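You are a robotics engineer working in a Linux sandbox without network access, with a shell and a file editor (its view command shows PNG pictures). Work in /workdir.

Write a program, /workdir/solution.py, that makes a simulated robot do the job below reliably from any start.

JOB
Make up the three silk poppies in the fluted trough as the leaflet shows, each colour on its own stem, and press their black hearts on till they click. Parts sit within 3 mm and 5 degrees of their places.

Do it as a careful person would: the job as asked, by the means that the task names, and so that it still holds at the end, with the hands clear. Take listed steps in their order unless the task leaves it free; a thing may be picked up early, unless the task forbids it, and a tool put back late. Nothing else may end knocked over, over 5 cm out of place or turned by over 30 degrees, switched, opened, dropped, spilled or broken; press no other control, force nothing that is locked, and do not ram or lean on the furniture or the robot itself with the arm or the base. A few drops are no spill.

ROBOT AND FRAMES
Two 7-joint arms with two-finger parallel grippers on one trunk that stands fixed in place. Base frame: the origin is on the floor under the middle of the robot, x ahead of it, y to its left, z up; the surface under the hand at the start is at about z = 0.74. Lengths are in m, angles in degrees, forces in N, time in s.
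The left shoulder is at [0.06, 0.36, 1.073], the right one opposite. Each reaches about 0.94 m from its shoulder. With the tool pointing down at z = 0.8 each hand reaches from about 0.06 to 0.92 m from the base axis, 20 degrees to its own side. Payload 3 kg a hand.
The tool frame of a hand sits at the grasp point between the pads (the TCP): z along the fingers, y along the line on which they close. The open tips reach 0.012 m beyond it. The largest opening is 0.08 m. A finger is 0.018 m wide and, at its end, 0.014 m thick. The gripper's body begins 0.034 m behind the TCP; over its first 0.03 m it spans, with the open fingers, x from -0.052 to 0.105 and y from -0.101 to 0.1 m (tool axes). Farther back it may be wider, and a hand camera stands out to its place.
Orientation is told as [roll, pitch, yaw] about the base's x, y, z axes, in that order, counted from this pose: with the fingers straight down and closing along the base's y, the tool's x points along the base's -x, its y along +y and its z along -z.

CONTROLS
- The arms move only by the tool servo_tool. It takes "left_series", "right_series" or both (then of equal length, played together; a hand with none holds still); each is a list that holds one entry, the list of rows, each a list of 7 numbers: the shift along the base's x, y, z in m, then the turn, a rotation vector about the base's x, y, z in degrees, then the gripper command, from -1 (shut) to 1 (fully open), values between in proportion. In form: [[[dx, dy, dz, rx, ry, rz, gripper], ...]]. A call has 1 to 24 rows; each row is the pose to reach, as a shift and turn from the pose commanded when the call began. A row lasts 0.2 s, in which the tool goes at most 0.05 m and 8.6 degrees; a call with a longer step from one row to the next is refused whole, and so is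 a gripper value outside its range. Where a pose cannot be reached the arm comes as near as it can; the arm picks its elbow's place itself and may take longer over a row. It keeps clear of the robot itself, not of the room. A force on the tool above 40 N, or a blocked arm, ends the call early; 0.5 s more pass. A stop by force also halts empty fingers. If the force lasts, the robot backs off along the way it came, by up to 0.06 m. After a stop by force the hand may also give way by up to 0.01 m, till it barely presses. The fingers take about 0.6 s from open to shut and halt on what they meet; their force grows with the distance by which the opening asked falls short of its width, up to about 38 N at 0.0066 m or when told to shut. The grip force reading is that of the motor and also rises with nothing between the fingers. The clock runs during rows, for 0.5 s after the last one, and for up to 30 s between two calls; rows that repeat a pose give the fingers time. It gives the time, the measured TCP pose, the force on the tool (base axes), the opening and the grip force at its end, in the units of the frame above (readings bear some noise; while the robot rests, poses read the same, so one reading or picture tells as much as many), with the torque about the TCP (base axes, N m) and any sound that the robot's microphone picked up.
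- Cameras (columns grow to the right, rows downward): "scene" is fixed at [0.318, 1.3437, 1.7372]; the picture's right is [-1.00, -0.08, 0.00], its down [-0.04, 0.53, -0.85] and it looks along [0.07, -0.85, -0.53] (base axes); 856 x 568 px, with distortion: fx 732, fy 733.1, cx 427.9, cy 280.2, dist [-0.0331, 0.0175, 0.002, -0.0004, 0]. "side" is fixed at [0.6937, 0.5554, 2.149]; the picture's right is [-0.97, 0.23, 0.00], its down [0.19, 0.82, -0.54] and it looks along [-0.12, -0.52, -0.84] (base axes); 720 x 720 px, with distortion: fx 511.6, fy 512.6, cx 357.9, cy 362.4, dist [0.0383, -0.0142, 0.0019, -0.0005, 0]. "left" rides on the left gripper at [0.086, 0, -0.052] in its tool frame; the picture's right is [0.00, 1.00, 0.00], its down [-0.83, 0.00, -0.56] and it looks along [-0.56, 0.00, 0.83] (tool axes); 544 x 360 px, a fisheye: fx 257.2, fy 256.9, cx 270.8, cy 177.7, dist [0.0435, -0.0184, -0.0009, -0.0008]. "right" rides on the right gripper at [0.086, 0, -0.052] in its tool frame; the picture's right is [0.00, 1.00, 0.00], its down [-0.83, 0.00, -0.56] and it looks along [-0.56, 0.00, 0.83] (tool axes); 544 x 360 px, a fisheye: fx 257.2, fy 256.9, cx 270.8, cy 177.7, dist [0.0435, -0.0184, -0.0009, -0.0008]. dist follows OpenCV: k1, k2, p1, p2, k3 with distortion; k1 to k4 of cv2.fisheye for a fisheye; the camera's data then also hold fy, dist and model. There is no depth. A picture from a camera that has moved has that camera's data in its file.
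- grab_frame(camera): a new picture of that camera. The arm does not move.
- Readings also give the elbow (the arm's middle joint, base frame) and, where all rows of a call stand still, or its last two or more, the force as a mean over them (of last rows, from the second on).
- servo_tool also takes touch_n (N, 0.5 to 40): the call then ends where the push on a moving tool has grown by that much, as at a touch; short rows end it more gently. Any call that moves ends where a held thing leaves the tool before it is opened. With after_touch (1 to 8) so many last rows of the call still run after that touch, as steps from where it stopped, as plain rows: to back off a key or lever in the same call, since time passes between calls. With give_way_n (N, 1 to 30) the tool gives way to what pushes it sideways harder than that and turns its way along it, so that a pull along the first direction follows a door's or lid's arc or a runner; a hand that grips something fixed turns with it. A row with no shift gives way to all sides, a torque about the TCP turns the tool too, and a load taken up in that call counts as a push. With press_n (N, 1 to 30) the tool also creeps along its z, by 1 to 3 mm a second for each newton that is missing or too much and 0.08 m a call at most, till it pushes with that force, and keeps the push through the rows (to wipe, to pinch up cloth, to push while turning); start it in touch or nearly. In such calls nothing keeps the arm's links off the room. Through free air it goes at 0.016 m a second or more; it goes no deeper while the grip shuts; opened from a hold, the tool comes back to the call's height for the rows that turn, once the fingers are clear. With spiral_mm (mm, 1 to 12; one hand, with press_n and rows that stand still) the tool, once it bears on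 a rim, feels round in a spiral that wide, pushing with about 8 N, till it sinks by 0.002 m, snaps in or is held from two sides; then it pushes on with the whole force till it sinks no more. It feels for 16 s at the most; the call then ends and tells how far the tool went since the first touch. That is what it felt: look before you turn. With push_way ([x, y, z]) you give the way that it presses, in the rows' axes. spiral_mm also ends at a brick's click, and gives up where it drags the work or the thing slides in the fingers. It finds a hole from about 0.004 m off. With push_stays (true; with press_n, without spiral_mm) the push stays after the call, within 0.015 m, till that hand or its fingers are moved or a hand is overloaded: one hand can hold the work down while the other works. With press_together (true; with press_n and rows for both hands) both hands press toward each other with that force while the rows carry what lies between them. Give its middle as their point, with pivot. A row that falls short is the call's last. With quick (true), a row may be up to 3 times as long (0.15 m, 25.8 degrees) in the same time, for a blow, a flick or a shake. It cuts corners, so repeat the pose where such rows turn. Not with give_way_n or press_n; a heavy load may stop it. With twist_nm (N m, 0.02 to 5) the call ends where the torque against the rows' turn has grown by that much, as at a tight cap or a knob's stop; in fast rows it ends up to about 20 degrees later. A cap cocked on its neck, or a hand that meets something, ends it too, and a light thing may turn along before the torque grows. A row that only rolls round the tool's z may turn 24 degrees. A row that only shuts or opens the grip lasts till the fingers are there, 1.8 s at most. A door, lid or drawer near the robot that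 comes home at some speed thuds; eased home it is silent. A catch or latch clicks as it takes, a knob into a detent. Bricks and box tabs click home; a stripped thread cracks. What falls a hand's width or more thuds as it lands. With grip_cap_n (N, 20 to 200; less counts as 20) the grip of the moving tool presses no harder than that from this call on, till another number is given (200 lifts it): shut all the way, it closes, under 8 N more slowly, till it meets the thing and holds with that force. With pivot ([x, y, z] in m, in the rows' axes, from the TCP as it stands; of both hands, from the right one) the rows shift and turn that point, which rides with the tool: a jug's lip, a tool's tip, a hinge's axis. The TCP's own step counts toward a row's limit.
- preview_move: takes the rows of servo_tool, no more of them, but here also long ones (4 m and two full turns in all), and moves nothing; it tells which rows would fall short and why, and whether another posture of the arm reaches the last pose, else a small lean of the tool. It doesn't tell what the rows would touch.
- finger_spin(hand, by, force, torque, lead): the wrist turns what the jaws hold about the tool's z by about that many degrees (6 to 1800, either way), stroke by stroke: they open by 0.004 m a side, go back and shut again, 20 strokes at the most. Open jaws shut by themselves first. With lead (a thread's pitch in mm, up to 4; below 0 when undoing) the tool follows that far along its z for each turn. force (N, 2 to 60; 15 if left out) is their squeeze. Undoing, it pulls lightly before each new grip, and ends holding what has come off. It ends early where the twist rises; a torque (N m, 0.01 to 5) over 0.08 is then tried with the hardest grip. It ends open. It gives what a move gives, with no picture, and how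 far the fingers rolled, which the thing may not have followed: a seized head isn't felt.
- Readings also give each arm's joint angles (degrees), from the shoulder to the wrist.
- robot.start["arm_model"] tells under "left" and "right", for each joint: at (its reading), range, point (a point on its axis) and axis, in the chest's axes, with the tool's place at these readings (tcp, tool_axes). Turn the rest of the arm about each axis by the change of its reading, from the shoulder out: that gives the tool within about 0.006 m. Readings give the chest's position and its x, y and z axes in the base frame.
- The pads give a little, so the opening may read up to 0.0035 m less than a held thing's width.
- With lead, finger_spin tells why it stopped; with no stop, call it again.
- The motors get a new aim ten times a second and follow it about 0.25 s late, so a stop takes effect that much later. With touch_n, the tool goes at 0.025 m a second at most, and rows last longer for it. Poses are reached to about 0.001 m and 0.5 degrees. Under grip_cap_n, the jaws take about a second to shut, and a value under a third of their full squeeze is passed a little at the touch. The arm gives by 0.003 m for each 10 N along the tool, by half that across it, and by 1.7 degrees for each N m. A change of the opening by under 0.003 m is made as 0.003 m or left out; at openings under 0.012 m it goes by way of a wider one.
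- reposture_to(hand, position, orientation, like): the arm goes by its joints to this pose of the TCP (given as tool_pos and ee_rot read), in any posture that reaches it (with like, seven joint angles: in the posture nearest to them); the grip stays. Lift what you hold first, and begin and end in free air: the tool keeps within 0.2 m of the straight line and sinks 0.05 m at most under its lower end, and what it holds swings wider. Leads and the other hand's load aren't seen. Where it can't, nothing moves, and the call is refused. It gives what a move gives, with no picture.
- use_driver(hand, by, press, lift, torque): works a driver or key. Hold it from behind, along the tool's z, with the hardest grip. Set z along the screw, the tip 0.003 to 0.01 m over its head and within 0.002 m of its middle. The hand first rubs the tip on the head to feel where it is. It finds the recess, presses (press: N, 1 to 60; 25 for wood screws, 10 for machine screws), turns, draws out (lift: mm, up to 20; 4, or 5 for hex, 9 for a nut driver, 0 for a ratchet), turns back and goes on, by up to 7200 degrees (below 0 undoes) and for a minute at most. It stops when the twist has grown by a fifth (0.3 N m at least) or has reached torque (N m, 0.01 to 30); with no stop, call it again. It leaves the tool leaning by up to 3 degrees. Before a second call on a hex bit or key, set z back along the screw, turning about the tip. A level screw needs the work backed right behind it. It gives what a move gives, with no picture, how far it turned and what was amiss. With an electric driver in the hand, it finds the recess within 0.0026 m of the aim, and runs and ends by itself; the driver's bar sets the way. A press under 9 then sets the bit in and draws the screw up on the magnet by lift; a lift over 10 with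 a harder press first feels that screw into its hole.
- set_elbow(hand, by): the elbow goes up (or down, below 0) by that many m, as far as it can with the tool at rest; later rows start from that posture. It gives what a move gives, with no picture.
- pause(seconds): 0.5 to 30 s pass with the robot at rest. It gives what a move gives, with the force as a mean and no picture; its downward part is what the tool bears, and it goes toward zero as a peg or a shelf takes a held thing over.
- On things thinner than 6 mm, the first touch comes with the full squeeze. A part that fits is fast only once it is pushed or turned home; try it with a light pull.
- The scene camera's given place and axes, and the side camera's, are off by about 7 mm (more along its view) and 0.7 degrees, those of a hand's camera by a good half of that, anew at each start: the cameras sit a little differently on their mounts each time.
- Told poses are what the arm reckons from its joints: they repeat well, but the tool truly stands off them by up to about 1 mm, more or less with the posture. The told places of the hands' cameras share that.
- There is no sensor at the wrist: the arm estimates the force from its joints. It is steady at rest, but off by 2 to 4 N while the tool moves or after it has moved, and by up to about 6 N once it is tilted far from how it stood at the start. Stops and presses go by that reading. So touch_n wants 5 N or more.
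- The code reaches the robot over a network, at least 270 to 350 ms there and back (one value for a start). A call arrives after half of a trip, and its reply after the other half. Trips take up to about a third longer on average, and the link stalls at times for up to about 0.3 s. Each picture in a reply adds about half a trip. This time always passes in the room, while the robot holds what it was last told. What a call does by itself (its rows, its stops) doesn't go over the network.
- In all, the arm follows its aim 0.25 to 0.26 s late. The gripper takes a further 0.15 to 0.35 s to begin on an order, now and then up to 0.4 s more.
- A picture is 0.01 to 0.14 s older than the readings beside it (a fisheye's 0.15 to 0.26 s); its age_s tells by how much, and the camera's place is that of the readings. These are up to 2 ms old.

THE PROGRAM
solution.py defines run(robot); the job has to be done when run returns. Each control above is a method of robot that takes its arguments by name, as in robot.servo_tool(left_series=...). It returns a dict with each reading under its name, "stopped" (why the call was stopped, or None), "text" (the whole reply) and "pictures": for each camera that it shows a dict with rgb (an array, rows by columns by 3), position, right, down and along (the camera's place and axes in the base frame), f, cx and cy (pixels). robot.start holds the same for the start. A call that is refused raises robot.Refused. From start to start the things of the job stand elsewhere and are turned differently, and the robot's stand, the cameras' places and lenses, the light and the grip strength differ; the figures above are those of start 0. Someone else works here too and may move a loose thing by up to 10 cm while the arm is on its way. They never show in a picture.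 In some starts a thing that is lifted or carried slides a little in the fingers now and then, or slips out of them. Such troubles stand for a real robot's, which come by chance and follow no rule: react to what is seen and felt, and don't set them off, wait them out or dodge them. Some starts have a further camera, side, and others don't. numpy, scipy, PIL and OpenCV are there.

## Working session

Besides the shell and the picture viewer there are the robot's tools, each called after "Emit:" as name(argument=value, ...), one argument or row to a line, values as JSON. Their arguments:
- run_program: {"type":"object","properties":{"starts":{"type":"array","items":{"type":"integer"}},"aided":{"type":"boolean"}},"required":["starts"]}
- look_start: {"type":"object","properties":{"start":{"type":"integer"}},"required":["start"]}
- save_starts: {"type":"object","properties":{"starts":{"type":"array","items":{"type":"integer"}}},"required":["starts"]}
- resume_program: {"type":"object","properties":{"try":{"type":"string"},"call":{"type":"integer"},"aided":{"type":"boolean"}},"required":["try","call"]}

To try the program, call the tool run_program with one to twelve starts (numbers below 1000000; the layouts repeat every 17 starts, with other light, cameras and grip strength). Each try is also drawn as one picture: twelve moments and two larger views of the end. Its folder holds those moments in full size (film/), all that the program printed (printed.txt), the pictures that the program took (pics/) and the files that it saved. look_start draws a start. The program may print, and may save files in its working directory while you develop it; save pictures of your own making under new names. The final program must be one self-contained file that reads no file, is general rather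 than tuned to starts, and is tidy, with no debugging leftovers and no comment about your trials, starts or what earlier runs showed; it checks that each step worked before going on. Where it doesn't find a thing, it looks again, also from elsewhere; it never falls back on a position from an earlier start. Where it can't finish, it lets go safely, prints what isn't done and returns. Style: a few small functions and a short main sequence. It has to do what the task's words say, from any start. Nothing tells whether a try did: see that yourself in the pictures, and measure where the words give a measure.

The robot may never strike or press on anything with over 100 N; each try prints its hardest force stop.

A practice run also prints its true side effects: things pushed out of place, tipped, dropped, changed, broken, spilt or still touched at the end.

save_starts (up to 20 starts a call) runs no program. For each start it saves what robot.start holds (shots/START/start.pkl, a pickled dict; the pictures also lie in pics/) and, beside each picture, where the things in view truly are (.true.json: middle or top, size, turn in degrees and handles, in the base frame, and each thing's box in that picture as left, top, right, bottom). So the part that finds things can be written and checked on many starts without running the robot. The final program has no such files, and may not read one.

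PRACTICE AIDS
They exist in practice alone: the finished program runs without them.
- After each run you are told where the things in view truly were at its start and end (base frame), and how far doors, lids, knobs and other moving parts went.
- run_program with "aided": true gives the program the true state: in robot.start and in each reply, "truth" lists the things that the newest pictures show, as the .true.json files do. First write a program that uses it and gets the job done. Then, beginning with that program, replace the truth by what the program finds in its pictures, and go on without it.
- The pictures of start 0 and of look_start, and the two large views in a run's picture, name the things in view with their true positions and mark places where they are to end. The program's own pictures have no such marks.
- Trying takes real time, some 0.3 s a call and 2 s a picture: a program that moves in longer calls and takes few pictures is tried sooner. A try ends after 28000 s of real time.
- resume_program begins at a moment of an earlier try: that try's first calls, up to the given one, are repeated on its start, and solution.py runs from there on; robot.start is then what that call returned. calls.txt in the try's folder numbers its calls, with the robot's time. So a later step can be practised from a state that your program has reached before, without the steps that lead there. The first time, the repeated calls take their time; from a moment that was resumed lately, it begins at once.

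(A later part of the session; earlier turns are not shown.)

```bash
cd /workdir && cat mk.sh && cat dev.py && cat load.py && cat src/a_geometry.py src/b_shapes.py src/c_camera.py
```

```text
#!/bin/sh
cd /workdir; cat src/[a-y]_*.py > clean.py
if [ "$1" = final ]; then cp clean.py solution.py; else cat clean.py dev.py $1 > solution.py; fi
python3 -m py_compile solution.py && wc -l clean.py


# ======== DEV TAIL (not in the final file)
import pickle, time, traceback, builtins
_LOG = open('log.txt', 'w'); _FITS = []; _S = dict(call=0, robot=None, t=0, pecks=[], bench=None)
def log(*a):
    _LOG.write('[%d %.0fs] ' % (_S['call'], _S['t']) + ' '.join(str(x) for x in a) + '\n'); _LOG.flush()
def print(*a):
    log('PRINT', *a); builtins.print('[%d]' % _S['call'], *[str(x)[:150] for x in a])
def _r(x, k=1): return np.round(np.asarray(x, float), k).tolist()
def _p(pose): return '%s y%.1f l%.1f' % (_r(pose[:3, 3] * 1000), yaw_of(pose), lean_of(pose))
class _Robot:
    def __init__(s, r): s.r = r; s.start = r.start; s.Refused = r.Refused
    def __getattr__(s, name):
        def f(**k):
            _S['call'] += 1; rep = getattr(s.r, name)(**k); _S['t'] = rep.get('time', _S['t'])
            for p in rep.get('pictures', {}).values(): p['call'] = _S['call']
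            heard = [l for l in rep['text'].split('\n') if 'heard' in l]
            if rep.get('stopped') or heard: log('   !', rep.get('stopped'), heard)
            return rep
        return f
_fit = fit
def fit(views, thing, pose, spread, *a):
    out, share = _fit(views, thing, pose, spread, *a)
    caller = traceback.extract_stack(limit=4); names = [c.name for c in caller]
    if 'sightings' not in names:
        vs = []
        for v in views:
            d = {k: x for k, x in v.__dict__.items() if k not in ('rgb', 'tints', 'clear', 'picture')}
            d['picture'] = {k: x for k, x in v.picture.items() if k != 'rgb'}; d['clear'] = cv2.imencode('.png', v.clear)[1]; vs.append(d)
        _FITS.append(dict(call=_S['call'], who=[n for n in names[:-1] if n[0] != '<'][-1], views=vs, kind=thing.kind, colour=thing.colour, pose=pose, spread=spread, out=out, share=share, args=a))
    return out, share
def _wrap(name, before=None, after=None):
    f = globals()[name]
    def g(*a, **k):
        st = before(*a, **k) if before else None
        out = f(*a, **k)
        if after: after(st, out, *a, **k)
        return out
    g.__name__ = name; globals()[name] = g
def _lev(arm): return tool_frame((0, 0, 0), 0, tilt_of(arm.pose)) @ arm.grip
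def _lp(P): return '%s rot%s' % (_r(P[:3, 3] * 1000), _r(Rotation.from_matrix(P[:3, :3]).as_euler('zyx', degrees=True)[::-1]))
_wrap('survey', None, lambda st, out, b, *a: log('SURVEY trough', _p(b.trough.pose), '|', '; '.join('%s %s' % (t, None if t.pose is None else _p(t.pose)) for t in b.loose)))
_wrap('locate', lambda v, t, *a: t.pose.copy(), lambda st, out, v, t, *a: log('  locate', t, len(v), _p(out), 'd', _r((out - st)[:3, 3] * 1000), 'share %.2f' % max(f['share'] for f in _FITS[-5:] if f['kind'] == t.kind and f['call'] == _S['call'])))
_wrap('feel_grip', lambda arm, *a: _lev(arm), lambda st, out, arm, v, *a: log('  grip', arm.held, len(v), _lp(_lev(arm)), 'd', _r((_lev(arm) - st)[:3, 3] * 1000), 'share %.2f gap %.1f' % (out or 0, 1000 * arm.read('finger_gap'))))
_wrap('choose_grip', None, lambda st, out, *a: log('PICK', out[0].thing, out[1].side, _p(out[0].pose), 'h%.0f t%.0f room %.0f' % (heading_of(out[2]), tilt_of(out[2]), out[0].room(out[1], out[2]))))
_wrap('choose_drop', None, lambda st, out, arm, *a: log(' DROP', _p(out[1]), 'h%.0f t%.0f room %.0f' % (heading_of(T := out[1] @ np.linalg.inv(arm.grip)), tilt_of(T), out[0].room(arm, T))))
def _pk(st, out, arm, tool, *a):
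    d = None if out is None else _r(frame(yaw=-heading_of(tool))[:3, :3] @ (out - tool)[:3, 3] * 1000)[:2]
    log('  PECK', arm.held, d); _S['pecks'].append(arm.held.kind[:2] + ('' if d == [0, 0] else str(d)))
_wrap('peck', None, _pk)
_lag = Arm.lag
def _l(s): x = _lag(s); log('   lag %.1f F' % (x * 1000), s.read('ft_force').tolist()); return x
Arm.lag = _l
_wrap('check_seat', None, lambda st, out, b, arm, f, part: log('  SEAT', part, _p(part.pose), 'd', _r((part.pose - out[2])[:3, 3] * 1000), 'score %.2f share %.2f' % out[:2], 'yaw err %.1f' % wrap(yaw_of(part.pose) - yaw_of(b.trough.pose) - TURN.get(part.kind, 0), part.shape.spin or 1e-9)))
_wrap('press_heart', None, lambda st, out, b, arm, *a: (log('  PRESS', out, 'h%.0f t%.0f' % (heading_of(arm.pose), tilt_of(arm.pose))), _S['pecks'].append('CLICK' if out else 'NOCLICK')))
_run = run
def run(robot):
    t0 = time.time()
    try: _run(_Robot(robot))
    except Exception: builtins.print(traceback.format_exc()[-1500:]); log(traceback.format_exc())
    finally:
        pickle.dump(_FITS, open('fits.pkl', 'wb')); builtins.print('calls', _S['call'], 'sim', _S['t'], 'real %.0f' % (time.time() - t0), ' '.join(_S['pecks']))
import glob,pickle
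for f in sorted(glob.glob('/workdir/src/[a-y]_*.py')): exec(compile(open(f).read(),f,'exec'))
s=open('/workdir/shapefit.py').read()
from dbg import sheet
exec(s[s.index('def old_mount'):s.index('def lathe')]); exec(s[s.index('def white_of'):s.index('def shapefit')])
"""Makes up three silk poppies in the trough, as the leaflet shows.

Everything is found with the hand cameras, by laying models of the parts over their outlines in the pictures.
A part and the pin that it goes on are each measured from the same two places relative to the hand, so that
the errors of the camera cancel. Poses are 4 x 4 matrices; a thing's z runs up its axis from its foot.
"""
import copy
import itertools

import cv2
import numpy as np
from scipy import ndimage
from scipy.spatial import cKDTree
from scipy.spatial.transform import Rotation

TABLE = 0.74
UP = np.array([0.0, 0.0, 1.0])


class Trouble(Exception):
    """A step did not work out."""


# ---------------------------------------------------------------- geometry

def unit(vectors):
    return vectors / np.maximum(np.linalg.norm(vectors, axis=-1, keepdims=True), 1e-12)


def wrap(angle, period=360):
    return (angle + period / 2) % period - period / 2


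def frame(position=(0, 0, 0), yaw=0, pitch=0):
    pose = np.eye(4)
    pose[:3, :3] = Rotation.from_euler("yz", [pitch, yaw], degrees=True).as_matrix()
    pose[:3, 3] = position
    return pose


def tool_frame(position, heading, tilt):
    """The hand faces `heading` and leans back by `tilt`, which lowers its camera."""
    return frame(position, heading, 180 - tilt)


def heading_of(tool):
    return np.degrees(np.arctan2(-tool[0, 1], tool[1, 1]))


def tilt_of(tool):
    return np.degrees(np.arctan2(-tool[2, 0], -tool[2, 2]))


def yaw_of(pose):
    return np.degrees(np.arctan2(pose[1, 0] - pose[0, 1], pose[0, 0] + pose[1, 1]))


def lean_of(pose):
    return np.degrees(np.arccos(np.clip(pose[2, 2], -1, 1)))


def place(pose, points):
    return np.asarray(points) @ pose[:3, :3].T + pose[:3, 3]


def shifted(pose, shift):
    moved = pose.copy()
    moved[:3, 3] += shift
    return moved


def turned(pose, rotation, about):
    """The pose turned by a rotation vector (degrees) about a point."""
    turn = np.eye(4)
    turn[:3, :3] = Rotation.from_rotvec(rotation, degrees=True).as_matrix()
    return shifted(turn @ shifted(pose, -about), about)


def turn_between(start, end):
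    return Rotation.from_matrix(end[:3, :3] @ start[:3, :3].T).as_rotvec(degrees=True)


# ---------------------------------------------------------------- the parts (sizes in mm)

RIM = np.array([102, 107, 105, 99, 92, 89, 81, 86, 91, 93, 99, 105, 106, 102, 99, 99, 100, 95, 78, 78,
                89, 100, 105, 104, 100, 100, 105, 105, 98, 86, 76, 83, 97, 100, 99, 99, 104, 107, 106, 101,
                92, 85, 77, 85, 91, 96, 99, 105, 106, 103, 99, 99, 99, 94, 79, 84, 95, 100, 98, 98, 102]) / 100


def sweep(radii, heights):
    angles = np.linspace(0, 2 * np.pi, radii.shape[1])
    return np.stack([radii * np.cos(angles), radii * np.sin(angles), heights], -1)


def lathe(*profile, sides=24):
    return sweep(*np.array(profile, float).T[..., None].repeat(sides + 1, -1))


def petals(radii, heights):
    """Five petals: a bowl through four points of its profile, cut off along the wavy rim."""
    out = np.linspace(0, 1, 7)[:, None] * RIM
    return sweep(*(np.polyval(np.polyfit(np.linspace(0, 1, 4), values, 3), out) for values in (radii, heights)))


def blade(side):
    out, across = np.meshgrid((1 - np.cos(np.linspace(0, np.pi, 15))) / 2, [-1, 0, 1])
    return np.stack([side * (6 + 29.7 * out), 15.6 * across * np.sqrt(out - out ** 2), 5.1 + 10.6 * out + 1 - 2 * across ** 2], -1)


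def rod(length, collar):
    steps = [(3.36, 0, collar - 8), (6.15, collar, collar), (3.36, collar + 2, length - 27), (1.9, length - 27, length - 3)]
    profile = [(radius, z) for radius, low, high in steps for z in np.linspace(low, high, 1 + int(high - low) // 6)]
    return lathe((0, 0), *profile, (1.45, length), (0, length), sides=12)


def slab(low, high, step=6):
    """A box, as a stack of rings round its z."""
    xs, ys, zs = (np.linspace(a, b, 2 + int(b - a) // step) for a, b in zip(low, high))
    ring = [(x, ys[0]) for x in xs] + [(xs[-1], y) for y in ys] + [(x, ys[-1]) for x in xs[::-1]] + [(xs[0], y) for y in ys[::-1]]
    lid = np.array([(x, ys.mean()) for x, _ in ring])
    return np.array([np.insert(np.array(rim), 2, z, 1) for rim, z in [(lid, zs[0]), *((ring, z) for z in zs), (lid, zs[-1])]])


class Shape:
    """A mesh. `hold` is the height at which it is gripped, `width` its width there, and `spin` the turn that
    makes it look the same again (0 if it is round)."""

    def __init__(self, *grids, hold=0, width=0, spin=0):
        self.hold, self.width, self.spin = hold / 1000, width / 1000, spin
        self.points = np.concatenate([grid.reshape(-1, 3) for grid in grids]) / 1000
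        self.height = self.points[:, 2].max()
        self.sparse = self.points[np.unique(np.rint(self.points / 0.005), axis=0, return_index=True)[1]]
        quads, first = [], 0
        for grid in grids:
            index = first + np.arange(grid.size // 3).reshape(grid.shape[:2])
            quads.append(np.stack([index[:-1, :-1], index[:-1, 1:], index[1:, 1:], index[1:, :-1]], -1).reshape(-1, 4))
            first += index.size
        self.quads = np.concatenate(quads)


SHAPES = {
    "short stem": Shape(rod(136, 63.5), hold=98, width=6),
    "medium stem": Shape(rod(166, 74.5), hold=128, width=6),
    "long stem": Shape(rod(196, 86), hold=158, width=6),
    "leaves": Shape(lathe((0, 0), (7.3, 0), (7.3, 14), (0, 14)), blade(1), blade(-1), hold=13, width=14, spin=180),
    "calyx": Shape(lathe((0, 0), (7.2, 0), (9.25, 3), (9.5, 9), (0, 9)), hold=6, width=17),
    "ring": Shape(lathe((0, 0), (7.8, 0), (7.8, 5), (0, 5)), petals((7.07, 17.59, 24.26, 28.78), (1.38, 7.52, 10.55, 14.72)),
                  hold=12, width=55.5, spin=72),
    "cup": Shape(lathe((0, 0), (7.8, 0), (7.8, 4), (0, 4)), petals((6.11, 15.44, 18.55, 19.86), (2.2, 10.2, 16.1, 22.1)),
                 hold=19, width=36, spin=72),
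    "heart": Shape(lathe((0, 0), (7.1, 0), (7.1, 17.5), (7.8, 19), (7.3, 20.5), (4, 22.3), (0, 23)), hold=20, width=14),
    "foam": Shape(slab((-118, -28, 53.5), (118, 28, 53.5)), hold=52, spin=180),
    "eyelet": Shape(lathe((0, 0), (7.4, 0))),
    "trough": Shape(slab((-124, -34, 0), (124, 34, 54))),
    "rack": Shape(slab((-78, -18, 0), (78, 18, 30))),
    "pads": Shape(slab((-9, 40, -4.85), (7.8, 49.6, 10.5)), slab((-9, -49.6, -4.85), (7.8, -40, 10.5))),
}


class Thing:
    def __init__(self, kind, colour, pose=None):
        self.kind, self.colour, self.pose, self.shape = kind, colour, pose, SHAPES[kind]

    def __str__(self):
        return f"{self.colour} {self.kind}"


# ---------------------------------------------------------------- pictures

CAMERA_AT = np.array([0.0863, 0.0, -0.052])
CAMERA_AXES = np.array([[0, 1, 0], [-0.827, 0, -0.5622], [-0.5622, 0, 0.827]])


def ramp(values, low, high):
    return np.clip((values - low) / (high - low), 0, 1)


class View:
    """A hand camera's picture. `mount` is the camera's offset from its told place, `white` the table's colour."""

    def __init__(self, picture, gap, mount, white):
        self.picture, self.gap, self.white = picture, gap, white
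        self.rgb = picture["rgb"].astype(np.float32)
        told = np.array([picture["right"], picture["down"], picture["along"]], float)
        self.tool = np.eye(4)
        self.tool[:3, :3] = Rotation.from_matrix(told.T @ CAMERA_AXES).as_matrix()
        self.tool[:3, 3] = picture["position"] - self.tool[:3, :3] @ CAMERA_AT
        self.camera = np.eye(4)
        self.camera[:3, :3] = CAMERA_AXES.T
        self.camera[:3, 3] = CAMERA_AT
        self.camera = self.tool @ mount @ self.camera
        self.tints = {}
        rows, columns = np.indices(self.rgb.shape[:2])
        self.clear = (np.hypot(columns - picture["cx"], rows - picture["cy"]) < 272).astype(np.uint8)
        self.clear[:3] = self.clear[-3:] = self.clear[:, :3] = self.clear[:, -3:] = 0

    def seen_from(self, pose):
        """The same view, with coordinates counted in the frame `pose`."""
        view = copy.copy(self)
        view.camera = np.linalg.inv(pose) @ self.camera
        return view

    def without(self, *clouds):
        """The same view, blind where the convex hulls of these points cover it."""
        view = copy.copy(self)
        view.clear = self.clear.copy()
        for points in clouds:
            cv2.fillConvexPoly(view.clear, cv2.convexHull(np.rint(self.project(points)).astype(np.int32)), 0)
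        return view

    def project(self, points):
        lens, local = self.picture, (points - self.camera[:3, 3]) @ self.camera[:3, :3]
        radius = np.hypot(local[..., 0], local[..., 1]) + 1e-12
        angle = np.arctan2(radius, local[..., 2])
        bent = angle * np.polyval([*lens["dist"][::-1], 1], np.minimum(angle, 1.25) ** 2)
        return local[..., :2] * (bent / radius)[..., None] * [lens["f"], lens["fy"]] + [lens["cx"], lens["cy"]]

    def sample(self, image, pixels, method=cv2.INTER_LINEAR):
        grid = pixels.reshape(-1, pixels.shape[-2], 2).astype(np.float32)
        return cv2.remap(image, grid, None, method).reshape(pixels.shape[:-1] + image.shape[2:])

    def sees(self, pixels):
        return self.sample(self.clear, pixels, cv2.INTER_NEAREST)

    def tint(self, colour):
        """How much each pixel looks like this colour (0 to 1), whatever the shade that it lies in."""
        if not self.tints:
            shade = np.log((cv2.GaussianBlur(self.rgb, (0, 0), 0.9) + 4) / (self.white + 4)).astype(np.float32)
            red, blue, light = shade[..., 0] - shade[..., 1], shade[..., 2] - shade[..., 1], shade.mean(-1)
            green = ramp(-red - 0.35 * blue, 0.03, 0.15) * ramp(blue, 0.15, 0.05)
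            self.tints.update(
                red=ramp(red, 0.25, 0.5), blue=ramp(blue - red, 0.08, 0.3), green=green,
                cream=ramp(red - blue, 0.17, 0.33) * ramp(red, 0.42, 0.3) * ramp(red, -0.06, 0.02),
                white=ramp(light, -1.15, -0.8) * (1 - green), dark=ramp(light, -0.3, -1.8),
                black=np.maximum(ramp(light, -0.8, -1.4), ramp(-blue, 0.25, 0.5)))
        return self.tints[colour]


def outline(view, shape, pose, fine=4):
    """The model's outline in the picture: its pixels, their outward normals and the model's points there."""
    pixels = view.project(place(pose, shape.points))
    corner = np.floor(pixels.min(0)) - 2
    canvas = np.zeros(((pixels.max(0) - corner + 3) * fine).astype(int)[::-1], np.uint8)
    for quad in np.rint((pixels - corner) * fine * 16).astype(np.int32)[shape.quads]:
        cv2.fillConvexPoly(canvas, quad, 1, cv2.LINE_8, 4)
    loops = [loop[:, 0] / fine + corner for loop in cv2.findContours(canvas, cv2.RETR_EXTERNAL, cv2.CHAIN_APPROX_NONE)[0]]
    along = np.concatenate([unit(ndimage.gaussian_filter1d(loop, fine, 0, 1, mode="wrap"))[::6] for loop in loops])
    contour = np.concatenate([ndimage.gaussian_filter1d(loop, fine / 2, 0, mode="wrap")[::6] for loop in loops])
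    return contour, along[:, ::-1] * [-1, 1], shape.points[cKDTree(pixels).query(contour)[1]]


def edges(view, colour, pixels, normals, reach):
    """How far along each normal the thing's colour ends in the picture, and how sure that is."""
    steps = np.arange(-reach - 2, reach + 2.1, 0.25)
    lines = np.array([pixels[:, None] + steps[:, None] * normals[:, None] + side * normals[:, None, ::-1] * [-1, 1]
                      for side in (-1, 0, 1)])
    profile = view.sample(view.rgb, lines, cv2.INTER_CUBIC).mean(0)
    slope = 4 * np.linalg.norm(ndimage.gaussian_filter1d(profile, 2.5, 1, 1, mode="nearest"), axis=2)
    tint = view.sample(view.tint(colour), lines).mean(0)
    ends = np.maximum(tint[:, :-16] - tint[:, 16:], 0) * view.sees(lines).min(0)[:, 8:-8]
    before, here, after = slope[:, 7:-9], slope[:, 8:-8], slope[:, 9:-7]
    sure = (here >= before) * (here >= after) * ramp(here, 1, 7) * ramp(ends, 0, 0.5)
    best = np.arange(len(pixels)), np.argmax(sure * np.sqrt(here) * np.exp(-0.5 * (steps[8:-8] / reach) ** 2), 1)
    bend = np.minimum(before[best] - 2 * here[best] + after[best], -1e-6)
    return steps[8:-8][best[1]] + 0.125 * (before[best] - after[best]) / bend * (sure[best] > 0), sure[best]


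def fit(views, thing, pose, spread, reaches=(6, 3, 2, 1.5)):
    """Moves the thing's model from `pose` onto its edges; returns the pose and the share of the outline that fits.

    `spread` tells how far it may be off: along x, y, z (mm) and about them (degrees)."""
    scale = np.array(spread) * [1e-3, 1e-3, 1e-3, 1, 1, 1]
    middle = place(pose, UP * thing.shape.hold)

    def moved(change):
        return shifted(turned(pose, (change * scale)[3:], middle), (change * scale)[:3])

    change = np.zeros(6)
    for reach in reaches:
        now, nudged, rows = moved(change), [moved(change + nudge) for nudge in 1e-3 * np.eye(6)], []
        for view in views:
            pixels, normals, points = outline(view, thing.shape, now)
            motion = np.array([view.project(place(other, points)) for other in nudged]) - view.project(place(now, points))
            rows.append(np.c_[1e3 * (motion * normals).sum(2).T, *edges(view, thing.colour, pixels, normals, reach),
                              view.sees(pixels)])
        rows = np.concatenate(rows)
        slopes, offsets, sure, seen = rows[:, :6], *rows[:, 6:].T
        weights = sure
        for _ in range(8):
            step = np.linalg.solve(slopes.T @ (slopes * weights[:, None]) + np.eye(6), slopes.T @ (weights * offsets) - change)
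            misses = offsets - slopes @ step
            weights = sure / (1 + (misses / (0.3 * reach)) ** 2)
        change += step
    return moved(change), np.sum((np.abs(misses) < 0.8) & (sure > 0.2)) / max(seen.sum(), 20)


def grid(radius, step, depth=0):
    across, down = (np.arange(-(size // step), size // step + 1) * step / 1000 for size in (radius, depth))
    return np.stack(np.meshgrid(across, across, down), -1).reshape(-1, 3)


def search(views, thing, poses, shifts):
    """Of these poses and shifts, the one at which the thing's colour best ends at its outline, and how well."""
    found = []
    for pose in poses:
        total, seen = np.zeros((2, len(shifts)))
        for view in views:
            pixels, normals, points = outline(view, thing.shape, pose, fine=2)
            points = place(pose, points)
            pixels = pixels + view.project(points + shifts[:, None]) - view.project(points)
            inner, outer, tint = pixels - 1.3 * normals, pixels + 2.5 * normals, view.tint(thing.colour)
            visible = view.sees(inner) * view.sees(outer)
            total += ((view.sample(tint, inner) - view.sample(tint, outer)) * visible).sum(1)
            seen += np.maximum(visible.sum(1), len(points) / 3)
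        found.append((shifted(pose, shifts[np.argmax(total / seen)]), np.max(total / seen)))
    return max(found, key=lambda pair: pair[1])
```

```bash
cd /workdir && cat src/d_survey.py src/e_arm.py
```

```text
# ---------------------------------------------------------------- finding things

BENCH = np.stack(np.meshgrid(np.arange(0.54, 0.95, 0.002), np.arange(-0.56, 0.52, 0.002), [TABLE]), -1)[:, :, 0]


def finger_boxes(gap):
    """Each finger's tip and root as (low, high) corners in the tool's frame."""
    return [np.sort([[-half, side * gap / 2, low], [half, side * (gap / 2 + thick), high]], 0) for side in (1, -1)
            for half, thick, low, high in ((0.009, 0.014, -0.002, 0.012), (0.01, 0.017, -0.012, 0), (0.011, 0.028, -0.036, -0.012))]


def corners(box):
    return np.array(list(itertools.product(*np.transpose(box))))


def without_hand(view):
    palm = [[[0, y, -0.05], [0.024, y + 0.02, -0.034]] for y in np.arange(-0.1, 0.09, 0.02)]
    return view.without(*(place(view.tool, corners(box)) for box in finger_boxes(view.gap) + palm))


def table_colour(views):
    pixels = np.concatenate([view.sample(view.rgb, at)[view.sees(at) > 0] for view in views
                             for at in [view.project(BENCH[::4, ::4])]])
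    return np.median(pixels[pixels.sum(1) > np.percentile(pixels.sum(1), 60)], 0)


def camera_mount(views):
    """How the camera sits off its told place, from where the open finger pads show."""
    views, pads = [view.seen_from(view.tool) for view in views], Thing("pads", "dark")
    pose, _ = search(views[:1], pads, [np.eye(4)], grid(16, 2, 18))
    pose, _ = search(views, pads, [pose], grid(3, 0.75, 3))
    return np.linalg.inv(fit(views, pads, pose, (3, 3, 3, 0.3, 0.3, 0.3), (3, 2, 1.5))[0])


def spots(views, colour, heights, size, count):
    """The places on the bench over which, at these heights, the colour gathers in a patch of about this size."""
    total, seen = np.zeros((2, *BENCH.shape[:2]))
    for view, height in itertools.product(views, heights):
        pixels = view.project(BENCH + UP * height)
        total += view.sample(view.tint(colour), pixels) * view.sees(pixels)
        seen += view.sees(pixels)
    heat, blur = total / np.maximum(seen, len(heights)), size / 0.008
    heat = ndimage.gaussian_filter(heat, blur) - ndimage.gaussian_filter(heat, 3 * blur)
    peaks = (heat == ndimage.maximum_filter(heat, int(4 * blur) + 3)) & (heat > 0.06)
    return BENCH[peaks][np.argsort(-heat[peaks])[:count]]


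def nearest_views(views, point, count=2):
    """The views that show the point best."""
    def worth(view):
        around = view.project(point + grid(20, 10))
        return view.sees(around).mean() / np.linalg.norm(view.camera[:3, 3] - point)
    return sorted(views, key=worth, reverse=True)[:count]


def spins(pose, period, step):
    return [pose @ frame(yaw=yaw) for yaw in np.arange(0, period or 1, step)]


def ends_at_top(views, stem, pose):
    """How clearly the green ends where this stem's top would be (0 to 1)."""
    def green(low, high):
        pixels = [view.project(place(pose, np.linspace(low, high, 6)[:, None] * UP)) for view in views]
        return sum((view.sample(cv2.dilate(view.tint("green"), None), at) * view.sees(at)).sum()
                   for view, at in zip(views, pixels)) / max(sum(view.sees(at).sum() for view, at in zip(views, pixels)), 1)
    return green(stem.shape.height - 0.018, stem.shape.height - 0.006) - green(stem.shape.height + 0.008, stem.shape.height + 0.02)


def sightings(views, thing):
    """Where things like this one stand upright in the views, as (score, pose)."""
    shape, is_stem = thing.shape, "stem" in thing.kind
    if thing.kind == "foam":
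        seeds, step, shifts = spots(views, "green", [shape.height], 0.2, 2), 3, grid(39, 3)
    elif is_stem:
        seeds, step, shifts = spots(views, "green", np.arange(0.04, 0.135, 0.01), 0.006, 6) + UP * 0.004, 1, grid(6, 1.5)
    else:
        seeds, step, shifts = spots(views, thing.colour, [shape.height / 2], shape.width, 14), 12, grid(10, 2)
    for seed in seeds:
        near = nearest_views(views, seed + UP * shape.hold)
        pose, _ = search(near, thing, spins(frame(seed), shape.spin, step), shifts)
        pose, _ = fit(near, thing, pose, (3, 3, 1, 2, 2, 0) if is_stem else (3, 3, 1, 0, 0, 8), (3, 2, 1.5))
        score = search(near, thing, [pose], grid(0, 1))[1]
        yield (score + ends_at_top(views, thing, pose)) / 2 if is_stem else score, pose


# ---------------------------------------------------------------- the arms

HAND = np.array([[(-0.024, -0.104, -0.05), (0.024, 0.104, -0.034)], [(-0.033, -0.104, -0.115), (0.033, 0.104, -0.05)],
                 [(-0.053, -0.017, -0.082), (-0.03, 0.017, -0.043)], [(0.03, -0.016, -0.096), (0.08, 0.016, -0.063)],
                 [(0.074, -0.016, -0.082), (0.096, 0.016, -0.047)], [(0.09, -0.016, -0.082), (0.112, 0.016, -0.058)],
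                 [(-0.05, -0.05, -0.29), (0.05, 0.05, -0.105)]])
HAND_CORNERS = np.concatenate([corners(box) for box in HAND])
FOREARM = np.array([(back, side * out, radius) for side in (1, -1) for back, out, radius in
                    ((0, 0, 0.06), (0, 0.08, 0.055), (0.08, 0.07, 0.045), (0.15, 0.04, 0.055), (0.22, 0, 0.06))])
OPEN = 0.08


class Arm:
    """`pose` is where the tool was last sent, `held` what it holds and `grip` that thing's pose in the tool's frame."""

    def __init__(self, robot, side):
        self.robot, self.side, self.reply = robot, side, robot.start
        self.sign = 1 if side == "left" else -1
        self.shoulder = np.add(robot.start["chest position"], (0.06, 0.36 * self.sign, 0))
        self.pose, self.gap, self.held, self.grip = self.measured(), OPEN, None, None
        self.mount, self.white = np.eye(4), None

    def read(self, name):
        return np.array(self.reply[f"{self.side}_{name}"])

    def measured(self):
        pose = frame(self.read("tool_pos"), pitch=180)
        return turned(pose, Rotation.from_euler("xyz", self.read("ee_rot"), degrees=True).as_rotvec(degrees=True), pose[:3, 3])

    def heading(self, tool):
        """The hand's heading, counted the way round that this arm's last joint can turn."""
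        return wrap(heading_of(tool) + 55 * self.sign) - 55 * self.sign

    def path(self, stops, step):
        """The poses on straight lines from here through these stops."""
        poses = []
        for start, end in zip((self.pose, *stops), stops):
            headings, shift = (self.heading(start), self.heading(end)), (end - start)[:3, 3]
            first, last = (frame(yaw=-heading) @ shifted(pose, -pose[:3, 3]) for heading, pose in zip(headings, (start, end)))
            turn = turn_between(first, last)
            count = int(max(np.linalg.norm(shift) / step, np.hypot(np.ptp(headings), np.linalg.norm(turn)) / 7)) + 1
            poses += [frame(start[:3, 3] + share * shift, np.interp(share, (0, 1), headings)) @ turned(first, turn * share, np.zeros(3))
                      for share in np.arange(1, count + 1) / count]
        return poses

    def go(self, *stops, gap=None, step=0.035, **options):
        """Goes through these poses in straight lines; with none, only works the fingers."""
        self.gap = self.gap if gap is None else min(gap, OPEN)
        poses = self.path(stops, step) or [self.pose] * 2
        for first in range(0, len(poses), 22):
            rows = [[*(pose - self.pose)[:3, 3].tolist(), *turn_between(self.pose, pose).tolist(), float(2 * self.gap / OPEN - 1)]
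                    for pose in poses[first:first + 22]]
            self.reply = self.robot.servo_tool(**{f"{self.side}_series": [rows]}, **options)
            self.pose = poses[first + len(rows) - 1]
            if self.reply["stopped"]:
                self.pose = self.measured()
                if "touch_n" not in options or "left the tool" in self.reply["stopped"]:
                    raise Trouble(f"the {self.side} arm stopped: {self.reply['stopped']}")
                return

    def arrive(self, *stops, **options):
        """Goes through free air, and checks that the hand got there with what it holds."""
        self.go(*stops, **options)
        if np.linalg.norm((self.measured() - self.pose)[:3, 3]) > 0.004:
            self.pose = self.measured()
            raise Trouble(f"the {self.side} arm fell short")
        if self.held and not self.grips(self.held):
            raise Trouble(f"the {self.held} has left the fingers")

    def grips(self, thing):
        return self.read("finger_gap") > max(0.0025, thing.shape.width / 3)

    def lag(self):
        """How far the tool stays above where it was sent."""
        return self.read("tool_pos")[2] - self.pose[2, 3]

    def look(self):
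        self.reply = self.robot.grab_frame(camera=self.side)
        view = View(self.reply["pictures"][self.side], self.read("finger_gap"), self.mount, self.white)
        self.pose = view.tool
        return without_hand(view)

    def calibrate(self, views):
        """Learns the camera's colours and true place from its first views, and returns them corrected."""
        self.white = table_colour(views)
        self.mount = camera_mount([View(view.picture, OPEN, self.mount, self.white) for view in views])
        return [without_hand(View(view.picture, OPEN, self.mount, self.white)) for view in views]

    def wrist(self, tool):
        """The middle of the wrist joint, which stands off the tool's axis toward the shoulder."""
        on_axis = tool[:3, 3] - 0.207 * tool[:3, 2]
        inward = self.shoulder - on_axis
        return on_axis + 0.088 * unit(inward - (inward @ tool[:3, 2]) * tool[:3, 2])

    def twist(self, tool):
        """About where the last joint stands."""
        inward = self.shoulder - tool[:3, 3]
        level = self.heading(tool) - np.degrees(np.arctan2(-inward[1], -inward[0]))
        return self.sign * (level + wrap(np.degrees(np.arctan2(inward @ tool[:3, 1], inward @ tool[:3, 0])) - level))

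    def slack(self, tool):
        """How much farther the arm could stretch at this pose; negative where it doesn't get there."""
        if not -200 < self.twist(tool) < 110 or self.sign * tool[1, 3] < -0.22:
            return -1.0
        return 0.716 - np.linalg.norm(self.wrist(tool) - self.shoulder)

    def within(self, tool):
        """The pose, drawn in toward the shoulder as far as it takes to reach it."""
        inward = unit((self.shoulder - self.wrist(tool)) * [1, 1, 0])
        return shifted(tool, inward * np.clip(1.2 * (0.002 - self.slack(tool)), 0, 0.15))

    def clearance(self, tool, gap, points):
        """How far hand, camera and forearm keep from the table and from these points."""
        wrist = self.wrist(tool)
        back = unit(self.shoulder + 0.1 * UP - wrist)
        balls = wrist + FOREARM[:, :2] @ np.array([back, unit(np.cross(tool[:3, 2], back))])
        boxes = np.concatenate([HAND, finger_boxes(gap)])
        local = (points - tool[:3, 3]) @ tool[:3, :3]
        local = local[(np.abs(local[:, :2]) < 0.14).all(1) & (local[:, 2] < 0.04), None]
        outside = np.maximum(np.maximum(boxes[:, 0] - local, local - boxes[:, 1]), 0)
        tall = points[points[:, 2] > wrist[2] - 0.1, None]
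        return min(np.sqrt((outside ** 2).sum(2).min(initial=1)), (np.linalg.norm(tall - balls, axis=2) - FOREARM[:, 2]).min(initial=1),
                   2 * (place(tool, HAND_CORNERS)[:, 2].min() - TABLE))
```

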